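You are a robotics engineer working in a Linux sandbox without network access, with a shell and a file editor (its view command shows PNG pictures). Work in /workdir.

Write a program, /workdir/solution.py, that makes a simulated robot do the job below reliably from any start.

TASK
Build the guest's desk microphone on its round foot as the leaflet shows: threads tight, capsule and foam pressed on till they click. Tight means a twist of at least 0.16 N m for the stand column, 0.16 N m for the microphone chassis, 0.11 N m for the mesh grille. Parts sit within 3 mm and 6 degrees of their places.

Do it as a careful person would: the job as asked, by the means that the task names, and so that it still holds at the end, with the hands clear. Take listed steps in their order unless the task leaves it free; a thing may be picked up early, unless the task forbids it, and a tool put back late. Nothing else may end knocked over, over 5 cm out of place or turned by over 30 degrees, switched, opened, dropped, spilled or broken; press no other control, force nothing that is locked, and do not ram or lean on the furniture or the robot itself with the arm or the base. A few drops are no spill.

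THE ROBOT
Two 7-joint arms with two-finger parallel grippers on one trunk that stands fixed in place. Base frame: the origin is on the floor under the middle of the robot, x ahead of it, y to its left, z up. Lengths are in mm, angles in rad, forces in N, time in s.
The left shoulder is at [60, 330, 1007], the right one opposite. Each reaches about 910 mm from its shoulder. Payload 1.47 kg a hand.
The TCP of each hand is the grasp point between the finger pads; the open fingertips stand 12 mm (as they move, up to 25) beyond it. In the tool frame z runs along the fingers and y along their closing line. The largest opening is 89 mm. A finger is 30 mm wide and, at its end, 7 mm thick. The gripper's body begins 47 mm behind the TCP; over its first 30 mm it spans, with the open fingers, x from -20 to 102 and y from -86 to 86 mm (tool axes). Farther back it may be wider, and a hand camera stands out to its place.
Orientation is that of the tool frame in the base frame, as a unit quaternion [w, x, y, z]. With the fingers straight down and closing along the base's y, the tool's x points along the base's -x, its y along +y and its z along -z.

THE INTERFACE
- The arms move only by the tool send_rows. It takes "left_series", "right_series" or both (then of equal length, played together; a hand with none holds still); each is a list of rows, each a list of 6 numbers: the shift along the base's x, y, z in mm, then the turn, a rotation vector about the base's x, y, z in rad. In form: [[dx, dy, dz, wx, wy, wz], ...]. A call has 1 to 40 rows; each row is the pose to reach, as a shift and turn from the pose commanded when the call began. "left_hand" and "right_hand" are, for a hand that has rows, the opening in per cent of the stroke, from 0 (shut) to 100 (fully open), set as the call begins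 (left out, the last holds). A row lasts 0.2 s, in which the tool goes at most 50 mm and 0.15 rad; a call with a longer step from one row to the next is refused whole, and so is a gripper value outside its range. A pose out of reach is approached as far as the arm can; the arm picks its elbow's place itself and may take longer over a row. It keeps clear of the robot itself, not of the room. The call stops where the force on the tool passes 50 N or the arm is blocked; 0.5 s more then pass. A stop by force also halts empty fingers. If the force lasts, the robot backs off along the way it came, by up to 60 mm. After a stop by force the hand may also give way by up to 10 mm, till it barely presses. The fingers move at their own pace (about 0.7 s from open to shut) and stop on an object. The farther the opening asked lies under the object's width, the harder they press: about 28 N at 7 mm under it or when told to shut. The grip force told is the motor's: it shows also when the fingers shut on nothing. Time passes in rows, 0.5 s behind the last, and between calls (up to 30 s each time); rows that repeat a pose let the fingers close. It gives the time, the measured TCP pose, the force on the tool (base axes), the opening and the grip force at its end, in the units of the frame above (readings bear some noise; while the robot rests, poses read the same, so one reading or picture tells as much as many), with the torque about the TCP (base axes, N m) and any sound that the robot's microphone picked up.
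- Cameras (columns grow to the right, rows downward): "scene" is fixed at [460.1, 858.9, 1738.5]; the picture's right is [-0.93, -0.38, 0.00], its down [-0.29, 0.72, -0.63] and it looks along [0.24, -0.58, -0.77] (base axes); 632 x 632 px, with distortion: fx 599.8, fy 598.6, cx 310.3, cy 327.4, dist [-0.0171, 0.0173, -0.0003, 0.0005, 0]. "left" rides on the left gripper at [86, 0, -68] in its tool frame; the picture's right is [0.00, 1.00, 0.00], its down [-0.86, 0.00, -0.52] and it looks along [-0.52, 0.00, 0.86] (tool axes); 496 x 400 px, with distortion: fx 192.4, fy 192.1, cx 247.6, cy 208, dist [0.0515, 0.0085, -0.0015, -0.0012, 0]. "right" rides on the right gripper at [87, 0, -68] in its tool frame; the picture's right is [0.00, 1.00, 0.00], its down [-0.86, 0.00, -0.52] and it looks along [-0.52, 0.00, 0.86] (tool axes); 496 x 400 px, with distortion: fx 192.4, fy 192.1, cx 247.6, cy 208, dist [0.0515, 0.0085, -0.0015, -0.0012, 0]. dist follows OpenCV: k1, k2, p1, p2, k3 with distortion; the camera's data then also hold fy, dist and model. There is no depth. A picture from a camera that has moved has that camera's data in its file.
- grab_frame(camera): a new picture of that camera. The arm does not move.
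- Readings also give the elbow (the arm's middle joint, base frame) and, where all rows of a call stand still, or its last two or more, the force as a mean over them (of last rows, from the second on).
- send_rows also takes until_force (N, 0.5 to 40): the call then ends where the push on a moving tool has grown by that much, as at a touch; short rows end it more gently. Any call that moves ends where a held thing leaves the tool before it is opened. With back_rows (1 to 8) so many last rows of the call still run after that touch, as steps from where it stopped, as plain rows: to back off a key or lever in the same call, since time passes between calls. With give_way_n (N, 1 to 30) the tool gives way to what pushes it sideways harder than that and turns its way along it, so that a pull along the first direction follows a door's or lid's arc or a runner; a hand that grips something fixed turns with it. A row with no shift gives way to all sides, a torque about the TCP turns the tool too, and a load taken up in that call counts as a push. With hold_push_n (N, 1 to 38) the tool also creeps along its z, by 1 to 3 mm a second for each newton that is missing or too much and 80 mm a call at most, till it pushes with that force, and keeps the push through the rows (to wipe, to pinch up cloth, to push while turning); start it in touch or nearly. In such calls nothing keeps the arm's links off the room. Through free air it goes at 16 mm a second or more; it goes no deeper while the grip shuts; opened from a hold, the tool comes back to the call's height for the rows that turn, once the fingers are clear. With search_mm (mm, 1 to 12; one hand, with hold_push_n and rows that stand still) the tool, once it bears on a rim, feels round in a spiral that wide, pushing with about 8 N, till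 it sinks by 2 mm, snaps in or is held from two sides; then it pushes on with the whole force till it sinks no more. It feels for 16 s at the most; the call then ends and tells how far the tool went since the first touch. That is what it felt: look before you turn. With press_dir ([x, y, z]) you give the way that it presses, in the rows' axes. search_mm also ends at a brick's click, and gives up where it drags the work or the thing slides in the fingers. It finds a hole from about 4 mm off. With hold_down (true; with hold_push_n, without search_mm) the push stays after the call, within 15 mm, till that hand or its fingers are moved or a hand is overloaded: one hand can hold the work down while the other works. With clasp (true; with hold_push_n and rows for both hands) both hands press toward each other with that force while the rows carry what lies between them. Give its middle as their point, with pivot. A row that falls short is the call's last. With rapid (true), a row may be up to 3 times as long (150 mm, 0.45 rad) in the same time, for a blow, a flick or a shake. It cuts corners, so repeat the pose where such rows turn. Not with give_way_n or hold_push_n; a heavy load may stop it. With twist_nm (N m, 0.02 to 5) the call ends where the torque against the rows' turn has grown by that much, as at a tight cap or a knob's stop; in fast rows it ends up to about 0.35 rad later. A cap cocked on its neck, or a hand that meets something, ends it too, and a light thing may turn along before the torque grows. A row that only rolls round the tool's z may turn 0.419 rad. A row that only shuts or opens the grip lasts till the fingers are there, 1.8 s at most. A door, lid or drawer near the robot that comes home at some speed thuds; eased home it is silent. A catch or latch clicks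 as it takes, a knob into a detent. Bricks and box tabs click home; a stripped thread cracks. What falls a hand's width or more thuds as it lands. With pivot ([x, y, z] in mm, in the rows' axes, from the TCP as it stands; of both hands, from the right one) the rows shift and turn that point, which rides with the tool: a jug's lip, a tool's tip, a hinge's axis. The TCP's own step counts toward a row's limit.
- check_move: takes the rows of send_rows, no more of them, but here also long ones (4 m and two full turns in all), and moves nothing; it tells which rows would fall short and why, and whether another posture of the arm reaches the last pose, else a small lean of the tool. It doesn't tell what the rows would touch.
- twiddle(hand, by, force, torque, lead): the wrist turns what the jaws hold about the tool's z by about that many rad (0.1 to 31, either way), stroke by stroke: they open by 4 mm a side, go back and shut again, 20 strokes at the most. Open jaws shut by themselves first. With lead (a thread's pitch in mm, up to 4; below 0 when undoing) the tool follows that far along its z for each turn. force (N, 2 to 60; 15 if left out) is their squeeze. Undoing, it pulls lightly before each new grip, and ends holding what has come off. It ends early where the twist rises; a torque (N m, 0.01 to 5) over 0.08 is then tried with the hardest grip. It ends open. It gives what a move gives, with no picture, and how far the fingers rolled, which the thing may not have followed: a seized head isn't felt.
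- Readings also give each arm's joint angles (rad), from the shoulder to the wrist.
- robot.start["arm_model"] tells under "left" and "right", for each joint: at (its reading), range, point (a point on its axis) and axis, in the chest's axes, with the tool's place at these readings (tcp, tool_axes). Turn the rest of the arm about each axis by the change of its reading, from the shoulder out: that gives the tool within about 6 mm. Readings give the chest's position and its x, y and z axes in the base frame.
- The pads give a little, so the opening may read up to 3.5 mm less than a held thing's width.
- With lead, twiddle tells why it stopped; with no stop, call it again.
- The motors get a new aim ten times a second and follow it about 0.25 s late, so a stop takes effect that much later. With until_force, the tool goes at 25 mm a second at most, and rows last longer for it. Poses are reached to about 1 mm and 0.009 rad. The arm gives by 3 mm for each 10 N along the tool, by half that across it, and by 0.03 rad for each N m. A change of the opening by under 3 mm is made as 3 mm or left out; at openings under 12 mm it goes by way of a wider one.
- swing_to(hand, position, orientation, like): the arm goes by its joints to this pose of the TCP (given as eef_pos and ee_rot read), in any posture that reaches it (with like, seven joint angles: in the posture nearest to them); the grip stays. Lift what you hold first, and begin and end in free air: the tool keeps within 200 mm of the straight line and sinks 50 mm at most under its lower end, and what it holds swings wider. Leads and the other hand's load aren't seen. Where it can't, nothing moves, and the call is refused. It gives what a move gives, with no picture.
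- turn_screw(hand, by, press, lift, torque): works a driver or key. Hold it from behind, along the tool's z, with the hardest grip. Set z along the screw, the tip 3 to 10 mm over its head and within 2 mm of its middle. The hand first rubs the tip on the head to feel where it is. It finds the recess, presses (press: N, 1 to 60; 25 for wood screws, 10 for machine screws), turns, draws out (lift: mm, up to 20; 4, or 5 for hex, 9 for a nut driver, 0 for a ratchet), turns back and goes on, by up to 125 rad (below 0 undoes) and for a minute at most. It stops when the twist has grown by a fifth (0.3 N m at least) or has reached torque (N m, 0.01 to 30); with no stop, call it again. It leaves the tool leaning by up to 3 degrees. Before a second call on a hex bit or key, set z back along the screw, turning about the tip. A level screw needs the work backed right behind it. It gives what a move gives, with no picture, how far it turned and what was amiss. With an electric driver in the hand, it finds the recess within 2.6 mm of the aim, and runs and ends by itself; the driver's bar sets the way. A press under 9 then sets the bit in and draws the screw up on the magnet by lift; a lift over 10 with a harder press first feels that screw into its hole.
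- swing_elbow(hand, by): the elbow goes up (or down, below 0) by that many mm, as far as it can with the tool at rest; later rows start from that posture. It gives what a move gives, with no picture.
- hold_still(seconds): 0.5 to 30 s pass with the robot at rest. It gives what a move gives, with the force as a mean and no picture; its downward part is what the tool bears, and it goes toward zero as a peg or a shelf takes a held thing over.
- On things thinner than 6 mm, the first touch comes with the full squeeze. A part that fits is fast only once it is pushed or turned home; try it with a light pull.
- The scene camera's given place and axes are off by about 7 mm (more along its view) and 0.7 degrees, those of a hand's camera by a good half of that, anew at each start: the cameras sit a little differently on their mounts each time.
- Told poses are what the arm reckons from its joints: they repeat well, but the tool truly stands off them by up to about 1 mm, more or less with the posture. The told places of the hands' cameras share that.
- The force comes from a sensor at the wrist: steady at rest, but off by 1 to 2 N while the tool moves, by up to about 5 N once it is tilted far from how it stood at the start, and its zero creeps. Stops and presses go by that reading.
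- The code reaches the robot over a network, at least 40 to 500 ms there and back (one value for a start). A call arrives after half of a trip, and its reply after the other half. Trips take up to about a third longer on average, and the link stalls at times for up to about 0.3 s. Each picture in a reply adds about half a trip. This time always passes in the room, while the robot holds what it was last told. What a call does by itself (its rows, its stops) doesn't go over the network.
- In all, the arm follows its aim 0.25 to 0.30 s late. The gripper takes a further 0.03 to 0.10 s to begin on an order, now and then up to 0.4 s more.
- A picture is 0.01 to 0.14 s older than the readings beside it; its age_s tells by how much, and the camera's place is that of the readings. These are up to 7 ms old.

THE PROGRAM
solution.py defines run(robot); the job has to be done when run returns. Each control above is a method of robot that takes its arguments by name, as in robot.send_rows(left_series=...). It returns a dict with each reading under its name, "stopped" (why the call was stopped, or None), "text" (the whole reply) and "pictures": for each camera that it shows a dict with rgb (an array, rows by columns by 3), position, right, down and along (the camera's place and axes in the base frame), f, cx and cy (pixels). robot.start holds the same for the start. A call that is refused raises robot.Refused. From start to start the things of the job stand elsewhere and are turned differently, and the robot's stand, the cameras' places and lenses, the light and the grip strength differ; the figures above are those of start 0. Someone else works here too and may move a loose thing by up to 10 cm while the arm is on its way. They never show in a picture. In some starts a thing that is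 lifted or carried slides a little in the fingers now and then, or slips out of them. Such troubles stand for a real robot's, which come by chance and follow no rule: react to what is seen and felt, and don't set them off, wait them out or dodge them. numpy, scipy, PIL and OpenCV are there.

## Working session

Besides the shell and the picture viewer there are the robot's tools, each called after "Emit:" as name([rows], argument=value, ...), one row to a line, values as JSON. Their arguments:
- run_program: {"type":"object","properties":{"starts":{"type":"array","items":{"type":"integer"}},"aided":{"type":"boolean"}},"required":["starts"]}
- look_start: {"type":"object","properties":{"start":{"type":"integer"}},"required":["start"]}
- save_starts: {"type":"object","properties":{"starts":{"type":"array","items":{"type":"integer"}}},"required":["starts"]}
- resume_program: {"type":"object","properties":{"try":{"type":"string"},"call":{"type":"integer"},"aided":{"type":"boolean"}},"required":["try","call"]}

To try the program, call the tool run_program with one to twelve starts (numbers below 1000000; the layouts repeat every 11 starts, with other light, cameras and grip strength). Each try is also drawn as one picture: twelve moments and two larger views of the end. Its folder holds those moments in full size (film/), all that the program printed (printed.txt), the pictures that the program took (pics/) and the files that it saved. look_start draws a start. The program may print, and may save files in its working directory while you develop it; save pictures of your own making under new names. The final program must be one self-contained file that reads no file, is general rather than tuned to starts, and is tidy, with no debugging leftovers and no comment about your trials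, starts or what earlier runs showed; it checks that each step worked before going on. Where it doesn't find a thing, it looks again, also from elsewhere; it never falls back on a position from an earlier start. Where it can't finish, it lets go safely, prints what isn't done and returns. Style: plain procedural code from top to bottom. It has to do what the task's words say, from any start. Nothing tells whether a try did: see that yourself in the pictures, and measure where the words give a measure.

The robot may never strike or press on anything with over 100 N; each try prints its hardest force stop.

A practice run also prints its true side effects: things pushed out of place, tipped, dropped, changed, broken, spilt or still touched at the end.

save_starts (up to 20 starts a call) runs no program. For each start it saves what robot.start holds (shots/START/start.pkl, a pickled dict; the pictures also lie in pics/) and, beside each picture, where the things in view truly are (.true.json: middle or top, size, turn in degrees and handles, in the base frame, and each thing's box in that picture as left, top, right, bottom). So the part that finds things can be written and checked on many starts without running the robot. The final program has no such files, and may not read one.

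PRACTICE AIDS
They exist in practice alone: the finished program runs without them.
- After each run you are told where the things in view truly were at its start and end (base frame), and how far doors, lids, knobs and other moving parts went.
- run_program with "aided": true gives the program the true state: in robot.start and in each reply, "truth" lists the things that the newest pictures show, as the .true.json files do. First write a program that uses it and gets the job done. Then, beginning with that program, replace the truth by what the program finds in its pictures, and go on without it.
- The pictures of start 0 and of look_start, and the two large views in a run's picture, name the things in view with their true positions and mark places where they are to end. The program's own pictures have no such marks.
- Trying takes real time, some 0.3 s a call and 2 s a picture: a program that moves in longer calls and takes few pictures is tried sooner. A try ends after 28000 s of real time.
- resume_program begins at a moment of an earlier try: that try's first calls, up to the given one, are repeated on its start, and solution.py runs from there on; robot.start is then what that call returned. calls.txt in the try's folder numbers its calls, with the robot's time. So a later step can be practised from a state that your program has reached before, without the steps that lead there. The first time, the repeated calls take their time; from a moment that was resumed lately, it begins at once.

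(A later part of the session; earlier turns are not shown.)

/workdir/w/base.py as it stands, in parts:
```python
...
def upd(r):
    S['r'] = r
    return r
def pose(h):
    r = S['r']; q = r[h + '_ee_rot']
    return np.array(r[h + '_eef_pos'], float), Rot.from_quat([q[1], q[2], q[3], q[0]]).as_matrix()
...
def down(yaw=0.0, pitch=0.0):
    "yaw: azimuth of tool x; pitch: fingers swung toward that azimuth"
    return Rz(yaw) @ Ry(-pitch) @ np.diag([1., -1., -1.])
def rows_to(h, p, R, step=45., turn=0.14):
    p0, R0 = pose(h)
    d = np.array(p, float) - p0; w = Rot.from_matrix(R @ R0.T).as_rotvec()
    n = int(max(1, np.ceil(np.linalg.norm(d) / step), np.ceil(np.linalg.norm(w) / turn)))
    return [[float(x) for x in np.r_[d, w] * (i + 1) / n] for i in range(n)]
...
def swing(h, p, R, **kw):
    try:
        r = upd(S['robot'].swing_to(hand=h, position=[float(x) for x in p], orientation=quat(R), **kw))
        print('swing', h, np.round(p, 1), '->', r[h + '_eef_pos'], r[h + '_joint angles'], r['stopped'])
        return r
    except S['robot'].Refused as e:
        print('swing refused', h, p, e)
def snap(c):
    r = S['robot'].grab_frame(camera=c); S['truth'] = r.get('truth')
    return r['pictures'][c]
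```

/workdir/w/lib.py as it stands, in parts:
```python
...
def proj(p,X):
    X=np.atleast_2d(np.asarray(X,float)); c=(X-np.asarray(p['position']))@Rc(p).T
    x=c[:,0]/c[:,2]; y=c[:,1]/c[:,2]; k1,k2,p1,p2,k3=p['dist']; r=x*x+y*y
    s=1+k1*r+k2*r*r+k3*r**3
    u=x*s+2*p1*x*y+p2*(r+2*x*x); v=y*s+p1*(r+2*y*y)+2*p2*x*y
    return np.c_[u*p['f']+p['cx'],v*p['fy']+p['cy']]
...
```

```bash
cd /workdir/w; ls ../runs/004_start18; python3 -c "
from lib import *
S=pickle.load(open('../runs/004_start18/shots.pkl','rb'))
print(list(S))
BL = np.array([862, 761, 751.]); BR = np.array([919, 328, 751.]); up = np.array([156, 21, 269.])
W,H=1900,1200
u,v=np.meshgrid(np.linspace(0,1,W),np.linspace(.88,0,H))
X=BL+u.reshape(-1,1)*(BR-BL)+v.reshape(-1,1)*up
best=np.full(W*H,1e9);out=np.zeros((H*W,3),np.uint8)
for k in range(9):
    p=S[f'leaf{k}'];uv=proj(p,X).astype(np.float32)
    z=(X-p['position'])@p['along']
    ok=(uv[:,0]>0)&(uv[:,0]<495)&(uv[:,1]>0)&(uv[:,1]<250)&(z<best)&(z>0)
    im=cv2.remap(p['rgb'],uv[:,0].reshape(H,W),uv[:,1].reshape(H,W),cv2.INTER_CUBIC).reshape(-1,3)
    out[ok]=im[ok];best[ok]=z[ok]
cv2.imwrite('leaflet.png',out.reshape(H,W,3)[:,:,::-1])
def sheet(names,f,n=3):
    ims=[cv2.resize(S[k]['rgb'][:330,88:408,::-1],None,fx=2,fy=2,interpolation=cv2.INTER_CUBIC) for k in names]
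    cv2.imwrite(f,np.vstack([np.hstack(ims[i:i+n]) for i in range(0,len(ims),n)]))
sheet(['cube0','column0','ring0','cube1','column1','ring1'],'a.png')
sheet(['mount0','mount1','mount2','mount3','mount4','foot0'],'b.png')
sheet(['chassis0','sleeve0','board0','chassis1','sleeve1','board1'],'c.png')
sheet(['windscreen0','grille0','capsule0','windscreen1','grille1','capsule1'],'d.png')
"

```

```text
calls.txt
film
film.png
pics
printed.txt
shots.pkl
solution.py
['leaf0', 'leaf1', 'leaf2', 'leaf3', 'leaf4', 'leaf5', 'leaf6', 'leaf7', 'leaf8', 'cube0', 'column0', 'ring0', 'mount0', 'mount1', 'mount2', 'mount3', 'mount4', 'cube1', 'column1', 'ring1', 'chassis0', 'sleeve0', 'board0', 'windscreen0', 'grille0', 'capsule0', 'foot0', 'foot1', 'chassis1', 'sleeve1', 'board1', 'windscreen1', 'grille1', 'capsule1']
```

View /workdir/w/leaflet.png

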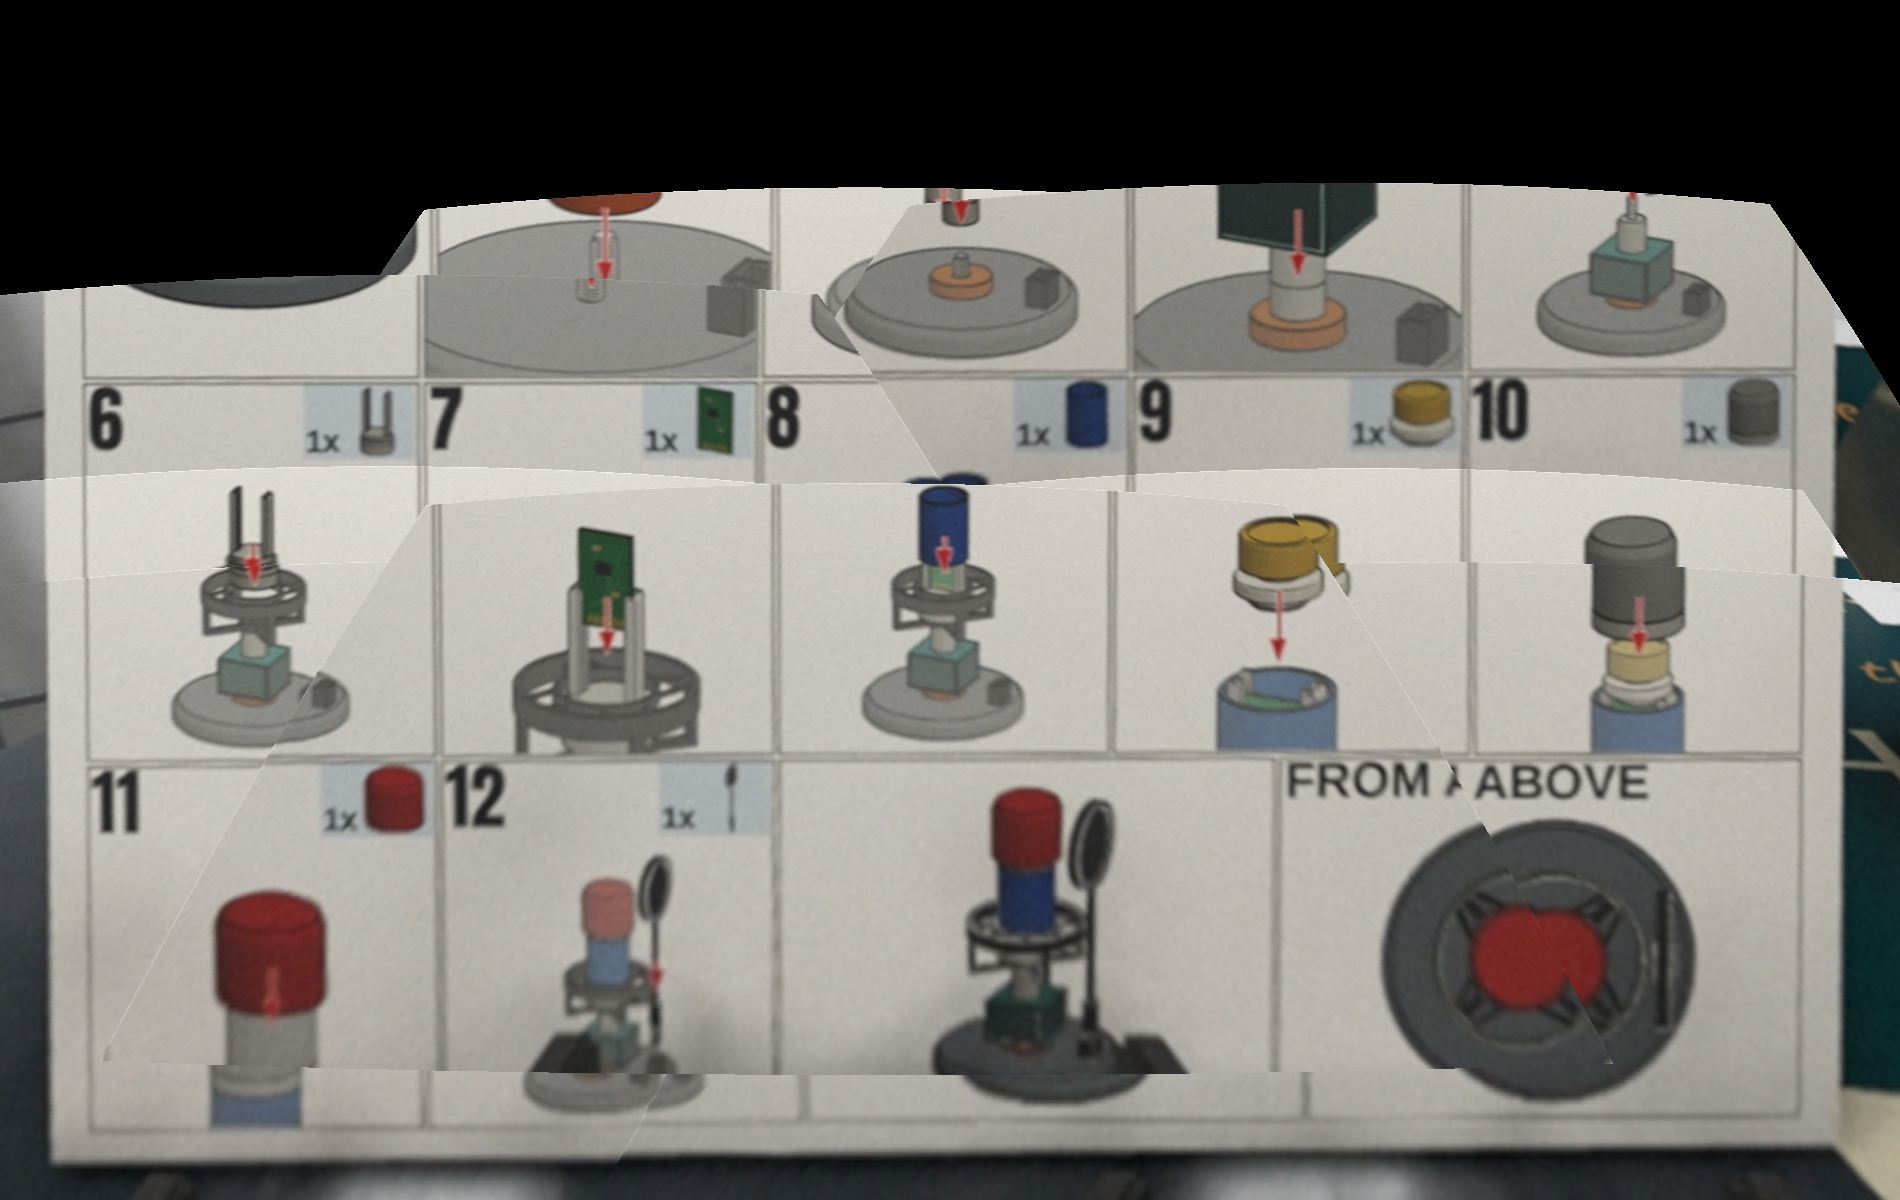

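View /workdir/w/a.png

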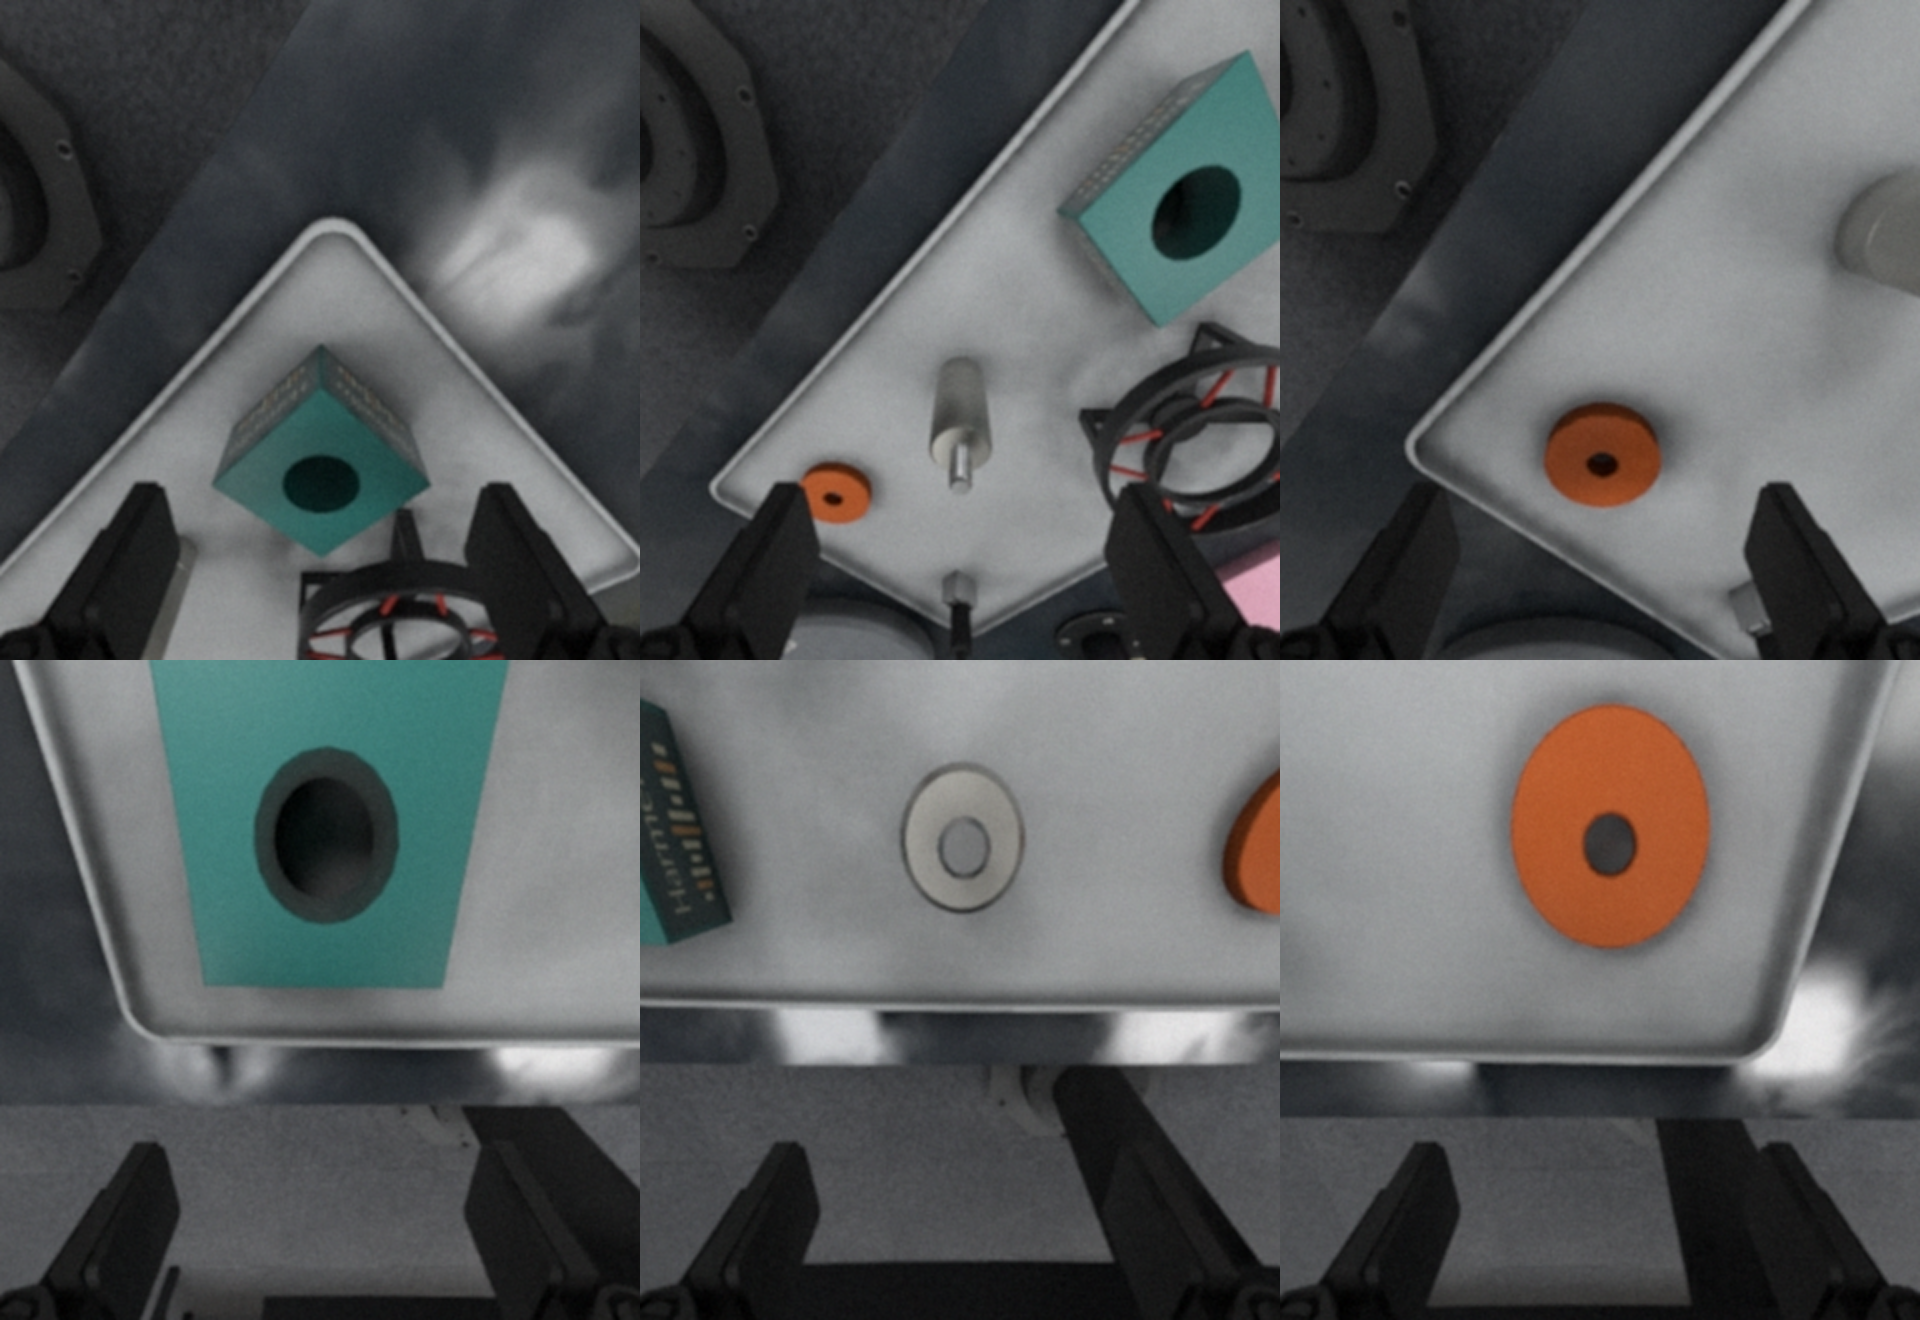

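View /workdir/w/b.png

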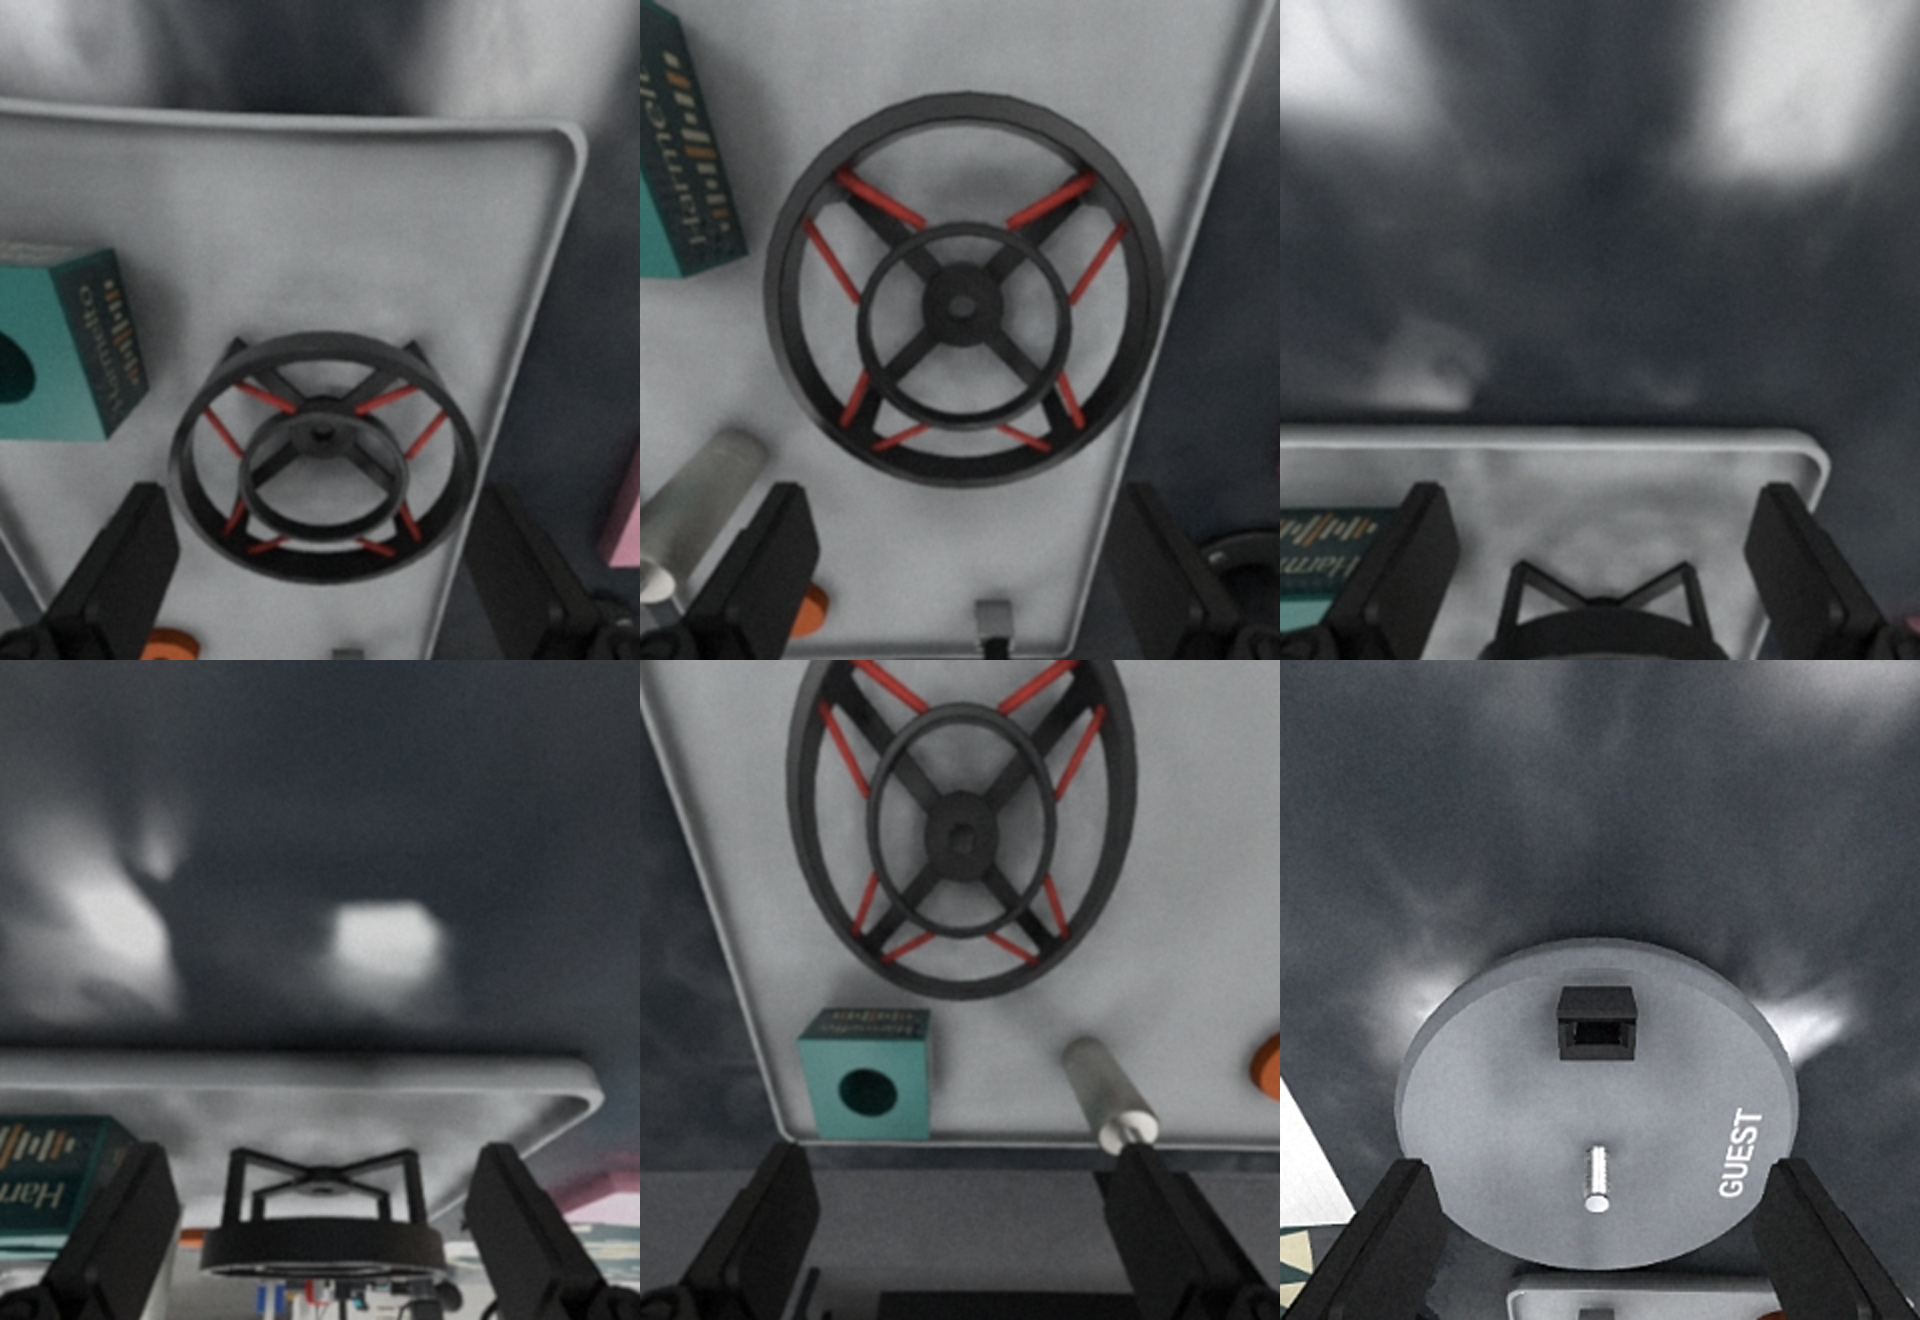

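View /workdir/w/c.png

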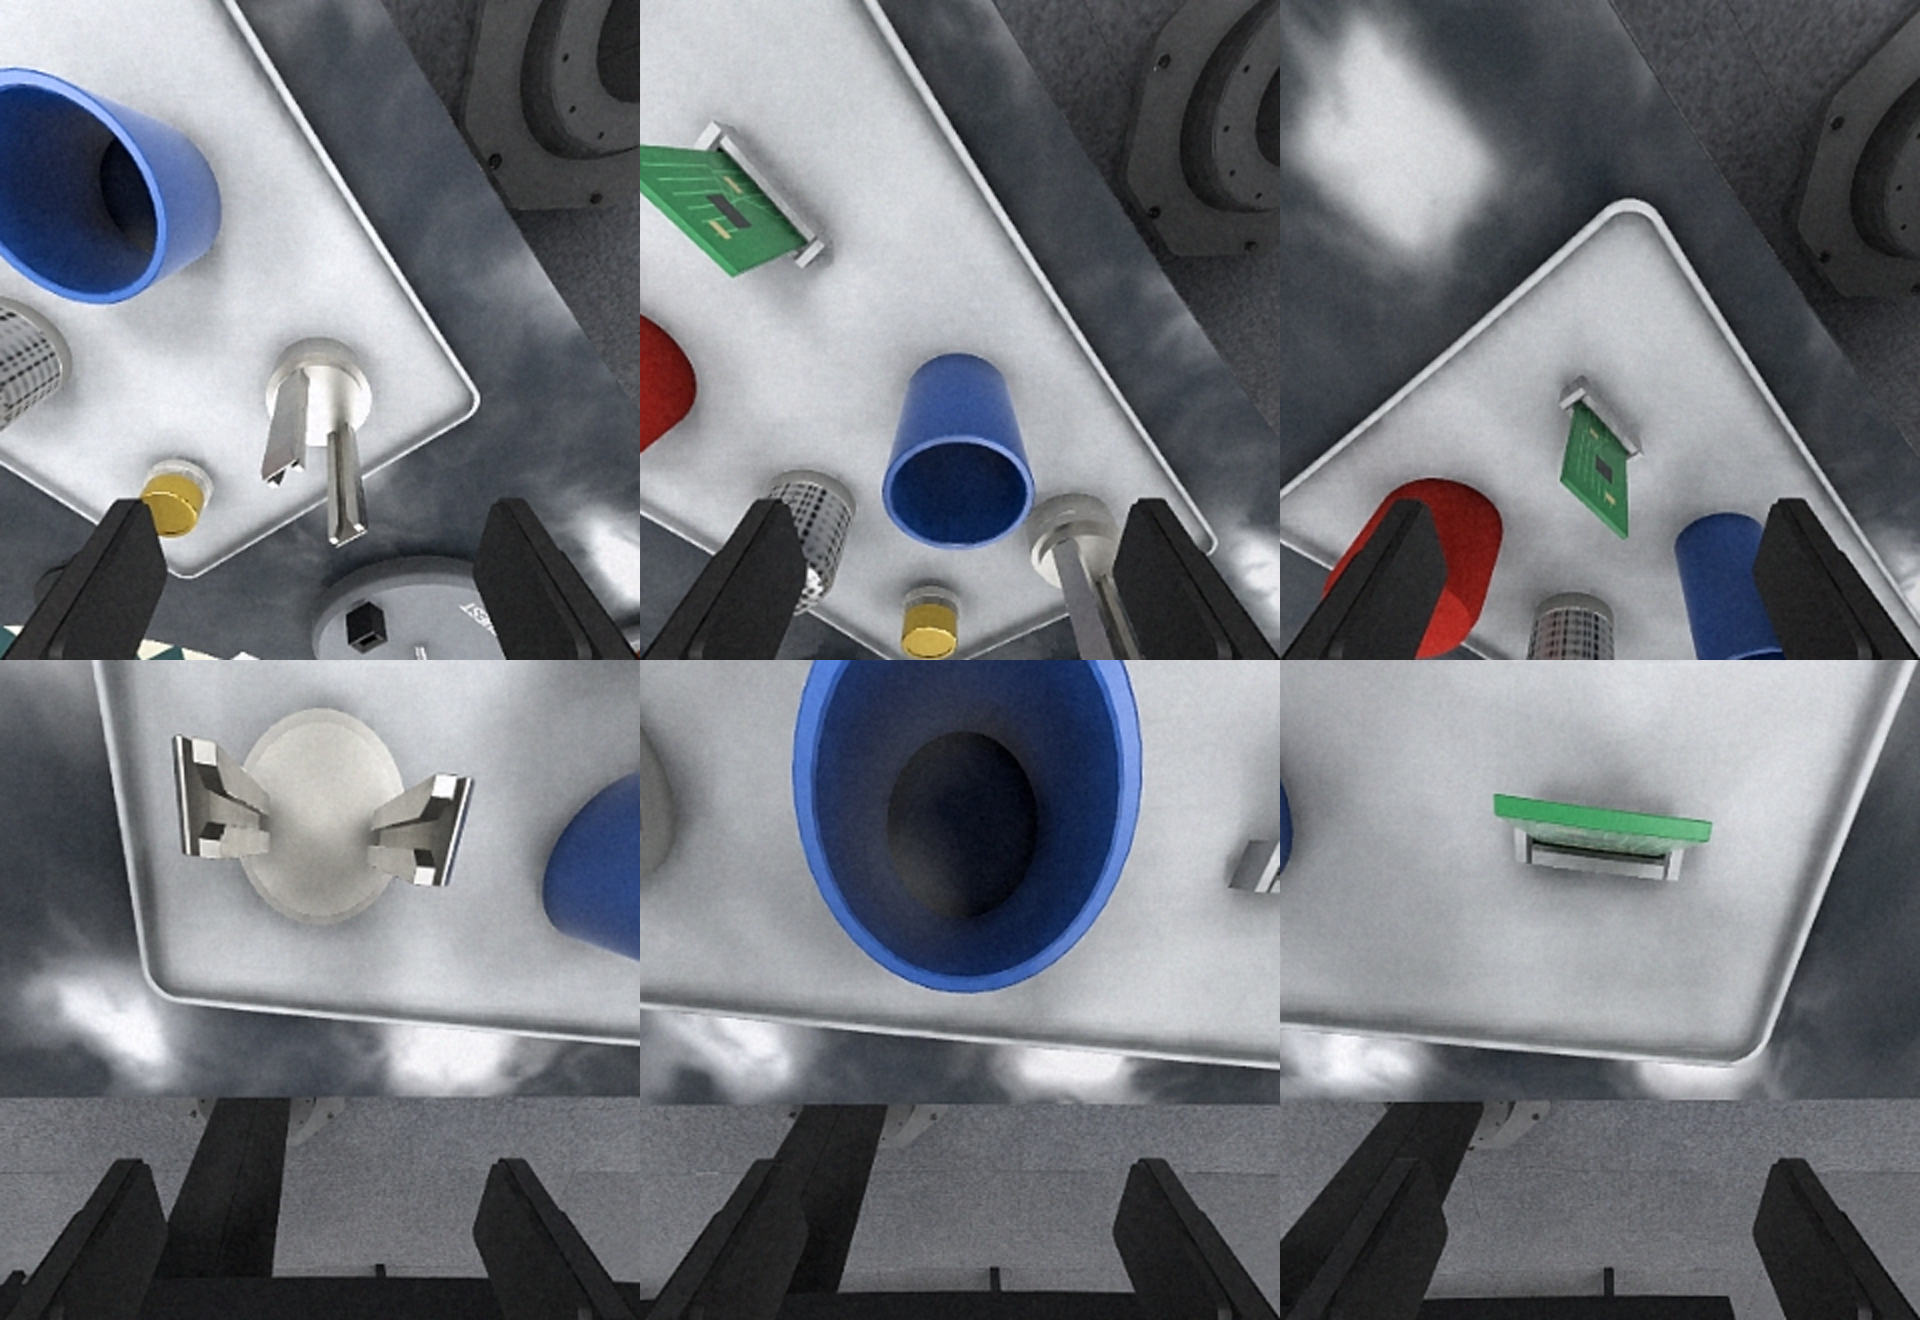

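View /workdir/w/d.png

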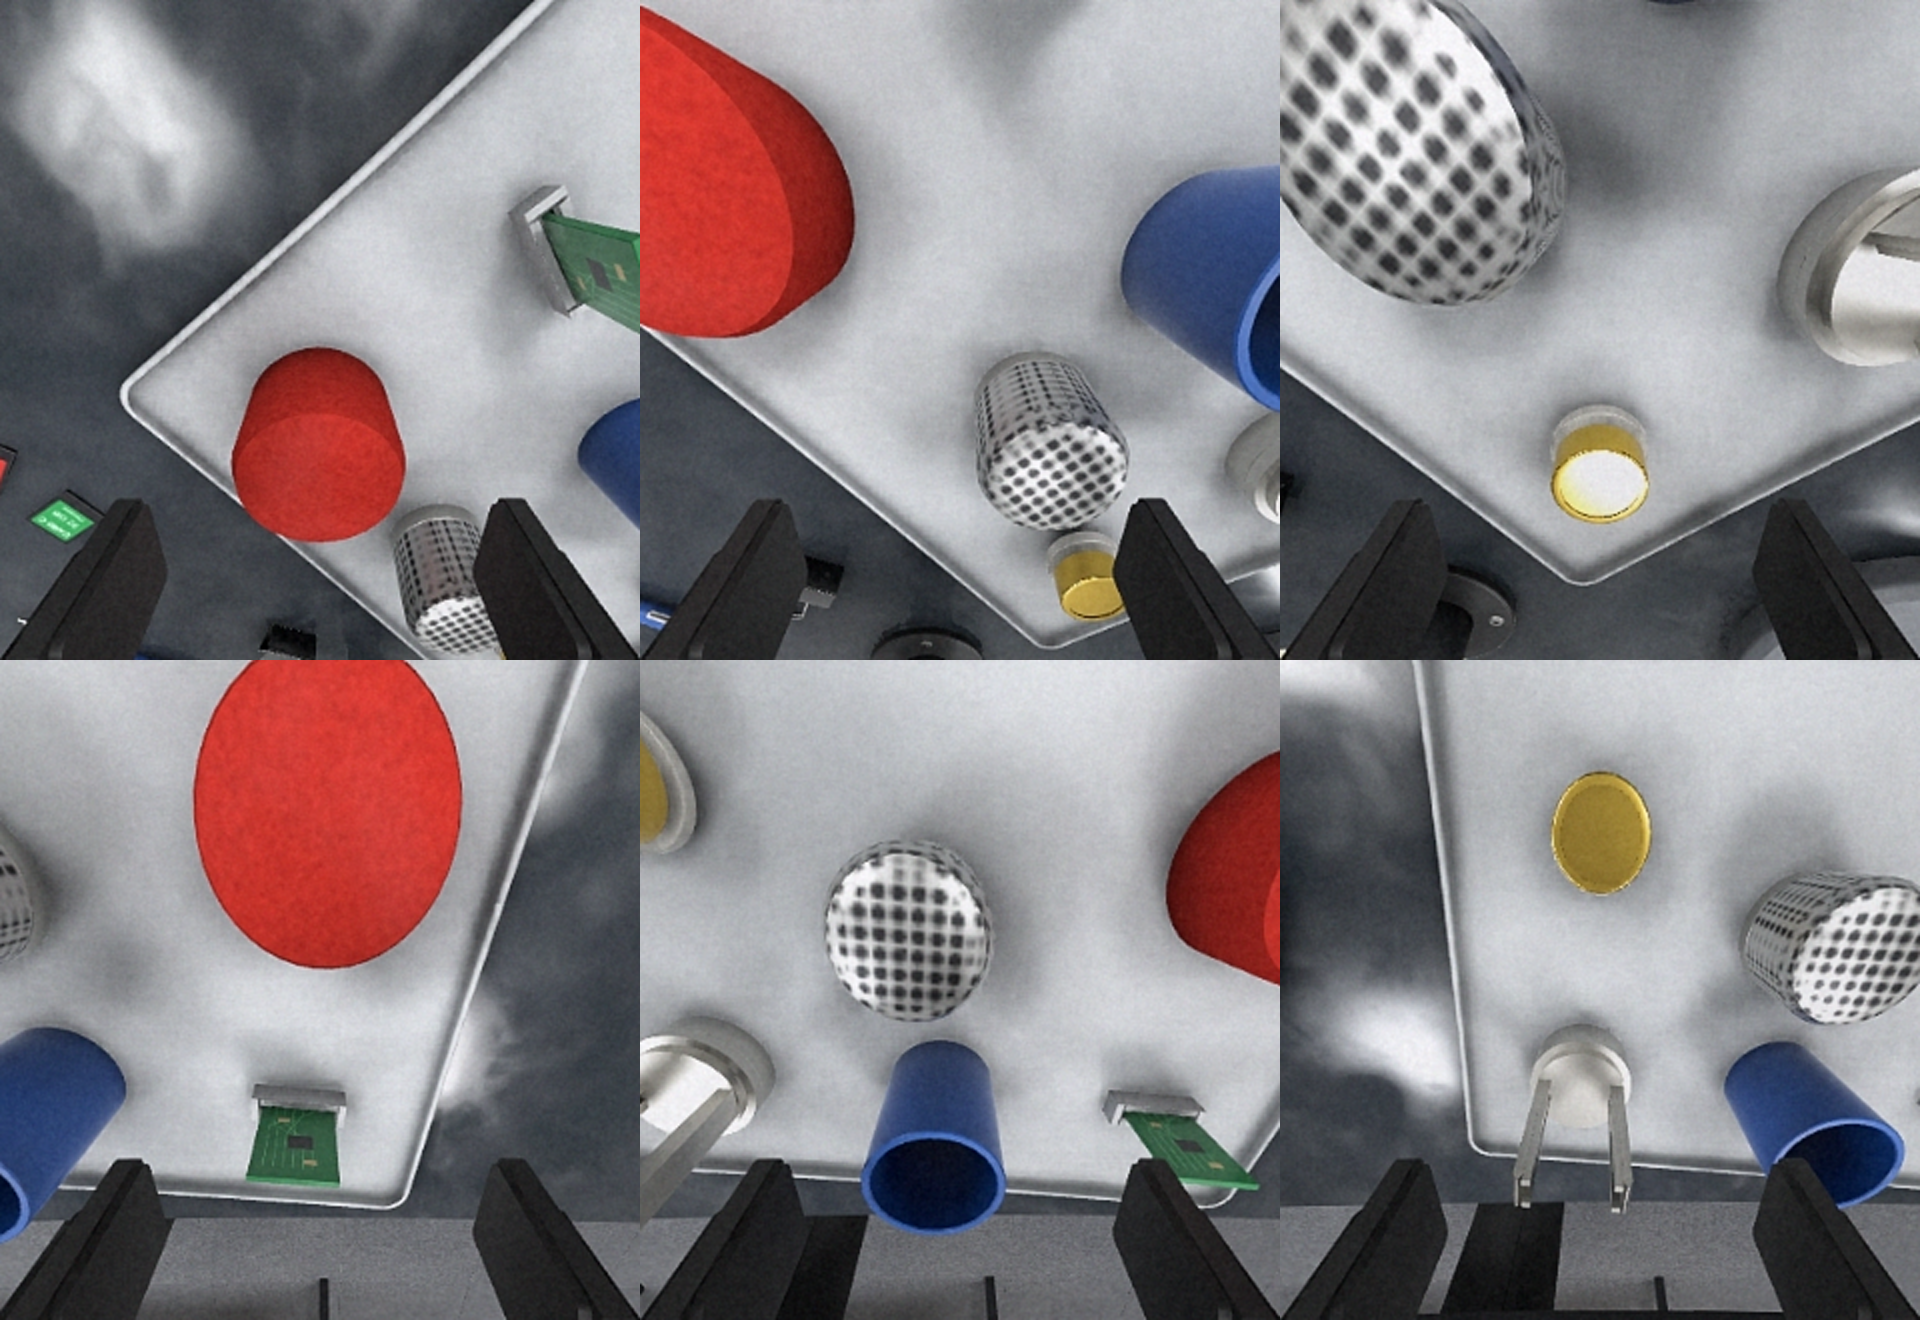

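```bash
cd /workdir
cat >> w/base.py <<'E'
def T(name):
    for t in S['r'].get('truth') or []:
        if t['name'].split()[-1] == name: return t
def show(tag, h, *names):
    r = S['r']
    std = ('time_s', 'left_', 'right_', 'chest', 'left joints', 'right joints')
    extra = [l for l in r['text'].split('\n') if not l.startswith(std)]
    print(tag, r[h + '_eef_pos'], 'F', r[h + '_ft_force'], 'T', r[h + '_torque'], 'w', r[h + '_grip_width'], r[h + '_grasp_force'], extra or '',
          *[(n, T(n)['centre'], T(n)['yaw'], T(n)['tilt']) for n in names if T(n)])
def send(h, rows, hand=None, **kw):
    if hand is not None: kw[h + '_hand'] = float(np.clip(hand / 0.89, 0, 100))
    return upd(S['robot'].send_rows(**{h + '_series': [[float(x) for x in r] for r in rows]}, **kw))
def mv(h, p, R=None, step=45., **kw):
    if R is None: R = pose(h)[1]
    return send(h, rows_to(h, p, R, step), **kw)
def rel(h, d, n=1, w=(0, 0, 0), **kw):
    return send(h, [np.r_[d, w] * (i + 1) / n for i in range(n)], **kw)
def grip(h, w): return send(h, [[0] * 6], hand=w)
def fine(h, p, R, **kw):
    mv(h, p, R, **kw)
    for _ in range(3):
        if np.linalg.norm(pose(h)[0] - p) < 0.3: break
        mv(h, p, R)
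def shot(c, name):
    p = snap(c); S.setdefault('shots', {})[name] = dict(p, tool=pose(c) if c != 'scene' else None, truth=S['truth'], width=S['r'].get(c + '_grip_width'))
    pickle.dump(S['shots'], open('shots.pkl', 'wb'))
E
cat > w/e1.py <<'E'
def run(robot):
    S['robot'] = robot; upd(robot.start)
    h = 'right'
    c = np.array(T('foot')['centre']); R = down(0)
    swing('left', [450, 350, 1000], down(0))
    swing(h, [480, -150, 1000], R)
    mv(h, [c[0], c[1] - 10, 870], R, hand=30); shot(h, 'a'); show('over', h, 'foot')
    for d in [.2] * 6 + [-.2] * 8:
        rel(h, [d, d, 0]); print(d, S['r'][h + '_eef_pos'], S['r'][h + '_ee_rot'])
    fine(h, [c[0], c[1], 830], R); show('fine', h, 'foot')
    rel(h, [0, 0, -50], 25, until_force=3); show('touch', h, 'foot')
    rel(h, [0, 0, 0], 2); show('stay', h, 'foot')
    rel(h, [0, 0, 5], 2); show('up', h, 'foot')
    grip(h, 0); show('grip', h, 'foot')
    for i in range(5):
        rel(h, [0, 0, 2], 1); show('lift', h, 'foot')
    for i in range(2):
        rel(h, [0, 0, -5], 2); show('lower', h, 'foot')
    for i in range(4):
        rel(h, [-3, 0, 0], 2, until_force=20); show('drag', h, 'foot')
    grip(h, 30); rel(h, [0, 0, 60], 2); shot(h, 'b'); rel(h, [0, 0, 0]); show('end', h, 'foot')
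E
cat w/base.py w/e1.py > solution.py
```

```text
(no output)
```

Emit:
run_program(starts=[7], aided=true)

```text
start 7: the program ran to its end; ended at 51 s after 41 calls; force stops 0; side effects: none; picture: runs/005_start7/film.png
truly, at the start (base frame, mm): damper ring middle [506.0, 204.0, 759.0], turned -91.0 degrees; logo cube middle [508.0, 414.0, 772.0], turned -91.0 degrees; shock mount middle [602.0, 373.0, 775.0], turned -91.0 degrees; preamp board middle [508.0, -350.0, 781.0], turned -96.0 degrees; body sleeve middle [517.0, -250.0, 786.0], turned -96.0 degrees; pop screen middle [620.0, 196.0, 868.0], turned -91.0 degrees; stand column middle [507.0, 309.0, 795.0], turned -91.0 degrees; microphone chassis middle [527.0, -151.0, 798.0], turned -96.0 degrees; microphone capsule middle [627.0, -161.0, 769.0], turned -96.0 degrees; mesh grille middle [616.0, -260.0, 779.0], turned -96.0 degrees; foam windscreen middle [606.0, -360.0, 781.0], turned -96.0 degrees; microphone parts tray middle [567.0, -255.0, 758.0], turned -96.0 degrees; stand parts tray middle [562.0, 313.0, 762.0], turned -91.0 degrees; round stand foot middle [620.0, 50.0, 772.0], turned -90.0 degrees; host boom swivel middle [764.0, -137.0, 847.0], turned to -0.0 degrees (shut 0.0, open 40.0); guest boom swivel middle [754.0, 221.0, 847.0], turned to -0.0 degrees (shut 0.0, open 40.0)
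truly, at the end (base frame, mm): damper ring middle [506.0, 204.0, 759.0], turned -91.0 degrees; logo cube middle [508.0, 414.0, 772.0], turned -91.0 degrees; shock mount middle [602.0, 373.0, 775.0], turned -91.0 degrees; preamp board middle [508.0, -350.0, 781.0], turned -96.0 degrees; body sleeve middle [517.0, -250.0, 786.0], turned -96.0 degrees; pop screen middle [620.0, 196.0, 868.0], turned -91.0 degrees; stand column middle [507.0, 309.0, 795.0], turned -91.0 degrees; microphone chassis middle [527.0, -151.0, 798.0], turned -96.0 degrees; microphone capsule middle [627.0, -161.0, 769.0], turned -96.0 degrees; mesh grille middle [616.0, -260.0, 779.0], turned -96.0 degrees; foam windscreen middle [606.0, -360.0, 781.0], turned -96.0 degrees; round stand foot middle [611.0, 50.0, 772.0], turned -89.0 degrees; index card middle [780.0, 50.0, 750.0], its own corners [[739.0, 111.0, 750.0], [745.0, -16.0, 750.0], [821.0, -12.0, 750.0], [815.0, 115.0, 750.0]], 100% lying open; guest boom swivel middle [754.0, 221.0, 847.0], turned to -0.0 degrees (shut 0.0, open 40.0); host boom swivel middle [764.0, -137.0, 847.0], turned to -0.0 degrees (shut 0.0, open 40.0); stand parts tray middle [562.0, 313.0, 762.0], turned -91.0 degrees
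truly, parts that move: host boom swivel turns from 0 (shut) to 40 (open) degrees: -0 at the start, -0 to -0 on the way, -0 at the end; guest boom swivel turns from 0 (shut) to 40 (open) degrees: -0 at the start, -0 to -0 on the way, -0 at the end
0.2 [620.0, 40.6, 869.3] [0.0, 1.0, 0.001, 0.0]
-0.2 [620.1, 40.8, 869.3] [0.0, 1.0, 0.001, 0.0]
-0.2 [620.1, 40.8, 869.4] [0.0, 1.0, 0.001, 0.0]
-0.2 [619.4, 39.8, 869.4] [0.0, 1.0, 0.001, 0.0]
-0.2 [619.4, 39.9, 869.3] [0.0, 1.0, 0.001, 0.0]
-0.2 [619.4, 39.9, 869.4] [0.0, 1.0, 0.001, 0.0]
fine [620.2, 49.9, 829.5] F [0.1, 0.0, 0.3] T [0.01, 0.01, -0.01] w 29.7 0.1  ('foot', [620.0, 50.0, 772.0], -90.0, 0)
touch [620.2, 49.9, 793.7] F [0.1, -0.1, 0.7] T [0.0, 0.03, 0.0] w 29.9 0.3 ["stopped in row 20 (right hand): the force on the tool changed by as much as was asked; the commanded pose now lies on the row's line, as far along as the tool got"] ('foot', [620.0, 50.0, 772.0], -90.0, 0)
stay [620.2, 49.9, 793.7] F [0.1, 0.1, 0.3] T [-0.03, 0.04, 0.0] w 29.7 0.5  ('foot', [620.0, 50.0, 772.0], -90.0, 0)
up [620.2, 49.9, 798.6] F [0.1, 0.1, 0.0] T [-0.01, 0.02, -0.01] w 29.7 0.1  ('foot', [620.0, 50.0, 772.0], -90.0, 0)
grip [620.4, 49.1, 798.7] F [-0.1, -1.7, 0.0] T [-0.1, 0.05, -0.02] w 9.7 26.6  ('foot', [620.0, 50.0, 772.0], -90.0, 0)
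lift [620.4, 49.1, 798.7] F [0.9, -2.2, -2.5] T [-0.02, -0.02, -0.01] w 9.7 26.5  ('foot', [620.0, 50.0, 772.0], -90.0, 0)
lift [620.4, 49.1, 798.7] F [2.4, -1.3, -5.5] T [0.0, -0.06, -0.02] w 9.7 26.9  ('foot', [620.0, 50.0, 772.0], -90.0, 0)
lift [619.4, 49.3, 798.5] F [2.3, -0.5, -9.3] T [-0.04, -0.02, -0.02] w 9.7 26.8  ('foot', [619.0, 50.0, 772.0], -90.0, 0)
lift [619.7, 49.7, 801.4] F [0.3, -0.1, -12.9] T [0.04, 0.04, 0.0] w 9.7 27.0  ('foot', [619.0, 51.0, 775.0], -90.0, 0)
lift [619.5, 50.2, 802.5] F [0.0, 0.1, -12.6] T [-0.01, 0.01, 0.0] w 9.7 26.8  ('foot', [620.0, 51.0, 776.0], -90.0, 0)
lower [619.8, 50.1, 798.5] F [0.0, 0.1, -12.5] T [0.0, -0.01, 0.0] w 9.7 27.1  ('foot', [619.0, 51.0, 772.0], -90.0, 0)
lower [619.7, 50.1, 798.4] F [-3.8, -1.2, -5.3] T [-0.06, 0.13, 0.0] w 9.7 26.8  ('foot', [619.0, 51.0, 772.0], -90.0, 0)
drag [619.5, 50.0, 798.5] F [4.3, 1.7, -6.7] T [-0.02, -0.03, 0.0] w 9.7 26.5  ('foot', [619.0, 51.0, 772.0], -90.0, 0)
drag [617.1, 49.8, 798.6] F [4.2, 0.7, -6.3] T [-0.02, -0.03, 0.02] w 9.7 27.2  ('foot', [617.0, 51.0, 772.0], -90.0, 0)
drag [614.6, 49.3, 798.8] F [4.4, 0.6, -6.4] T [-0.01, -0.05, 0.01] w 9.7 26.2  ('foot', [615.0, 50.0, 772.0], -90.0, 0)
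drag [611.3, 49.1, 798.8] F [4.1, 0.5, -7.6] T [0.0, 0.0, 0.01] w 9.7 26.6  ('foot', [612.0, 50.0, 772.0], -89.0, 0)
end [608.2, 50.3, 858.3] F [0.1, 0.3, 0.2] T [-0.03, 0.03, -0.01] w 30.4 0.1  ('foot', [611.0, 50.0, 772.0], -89.0, 0)
```

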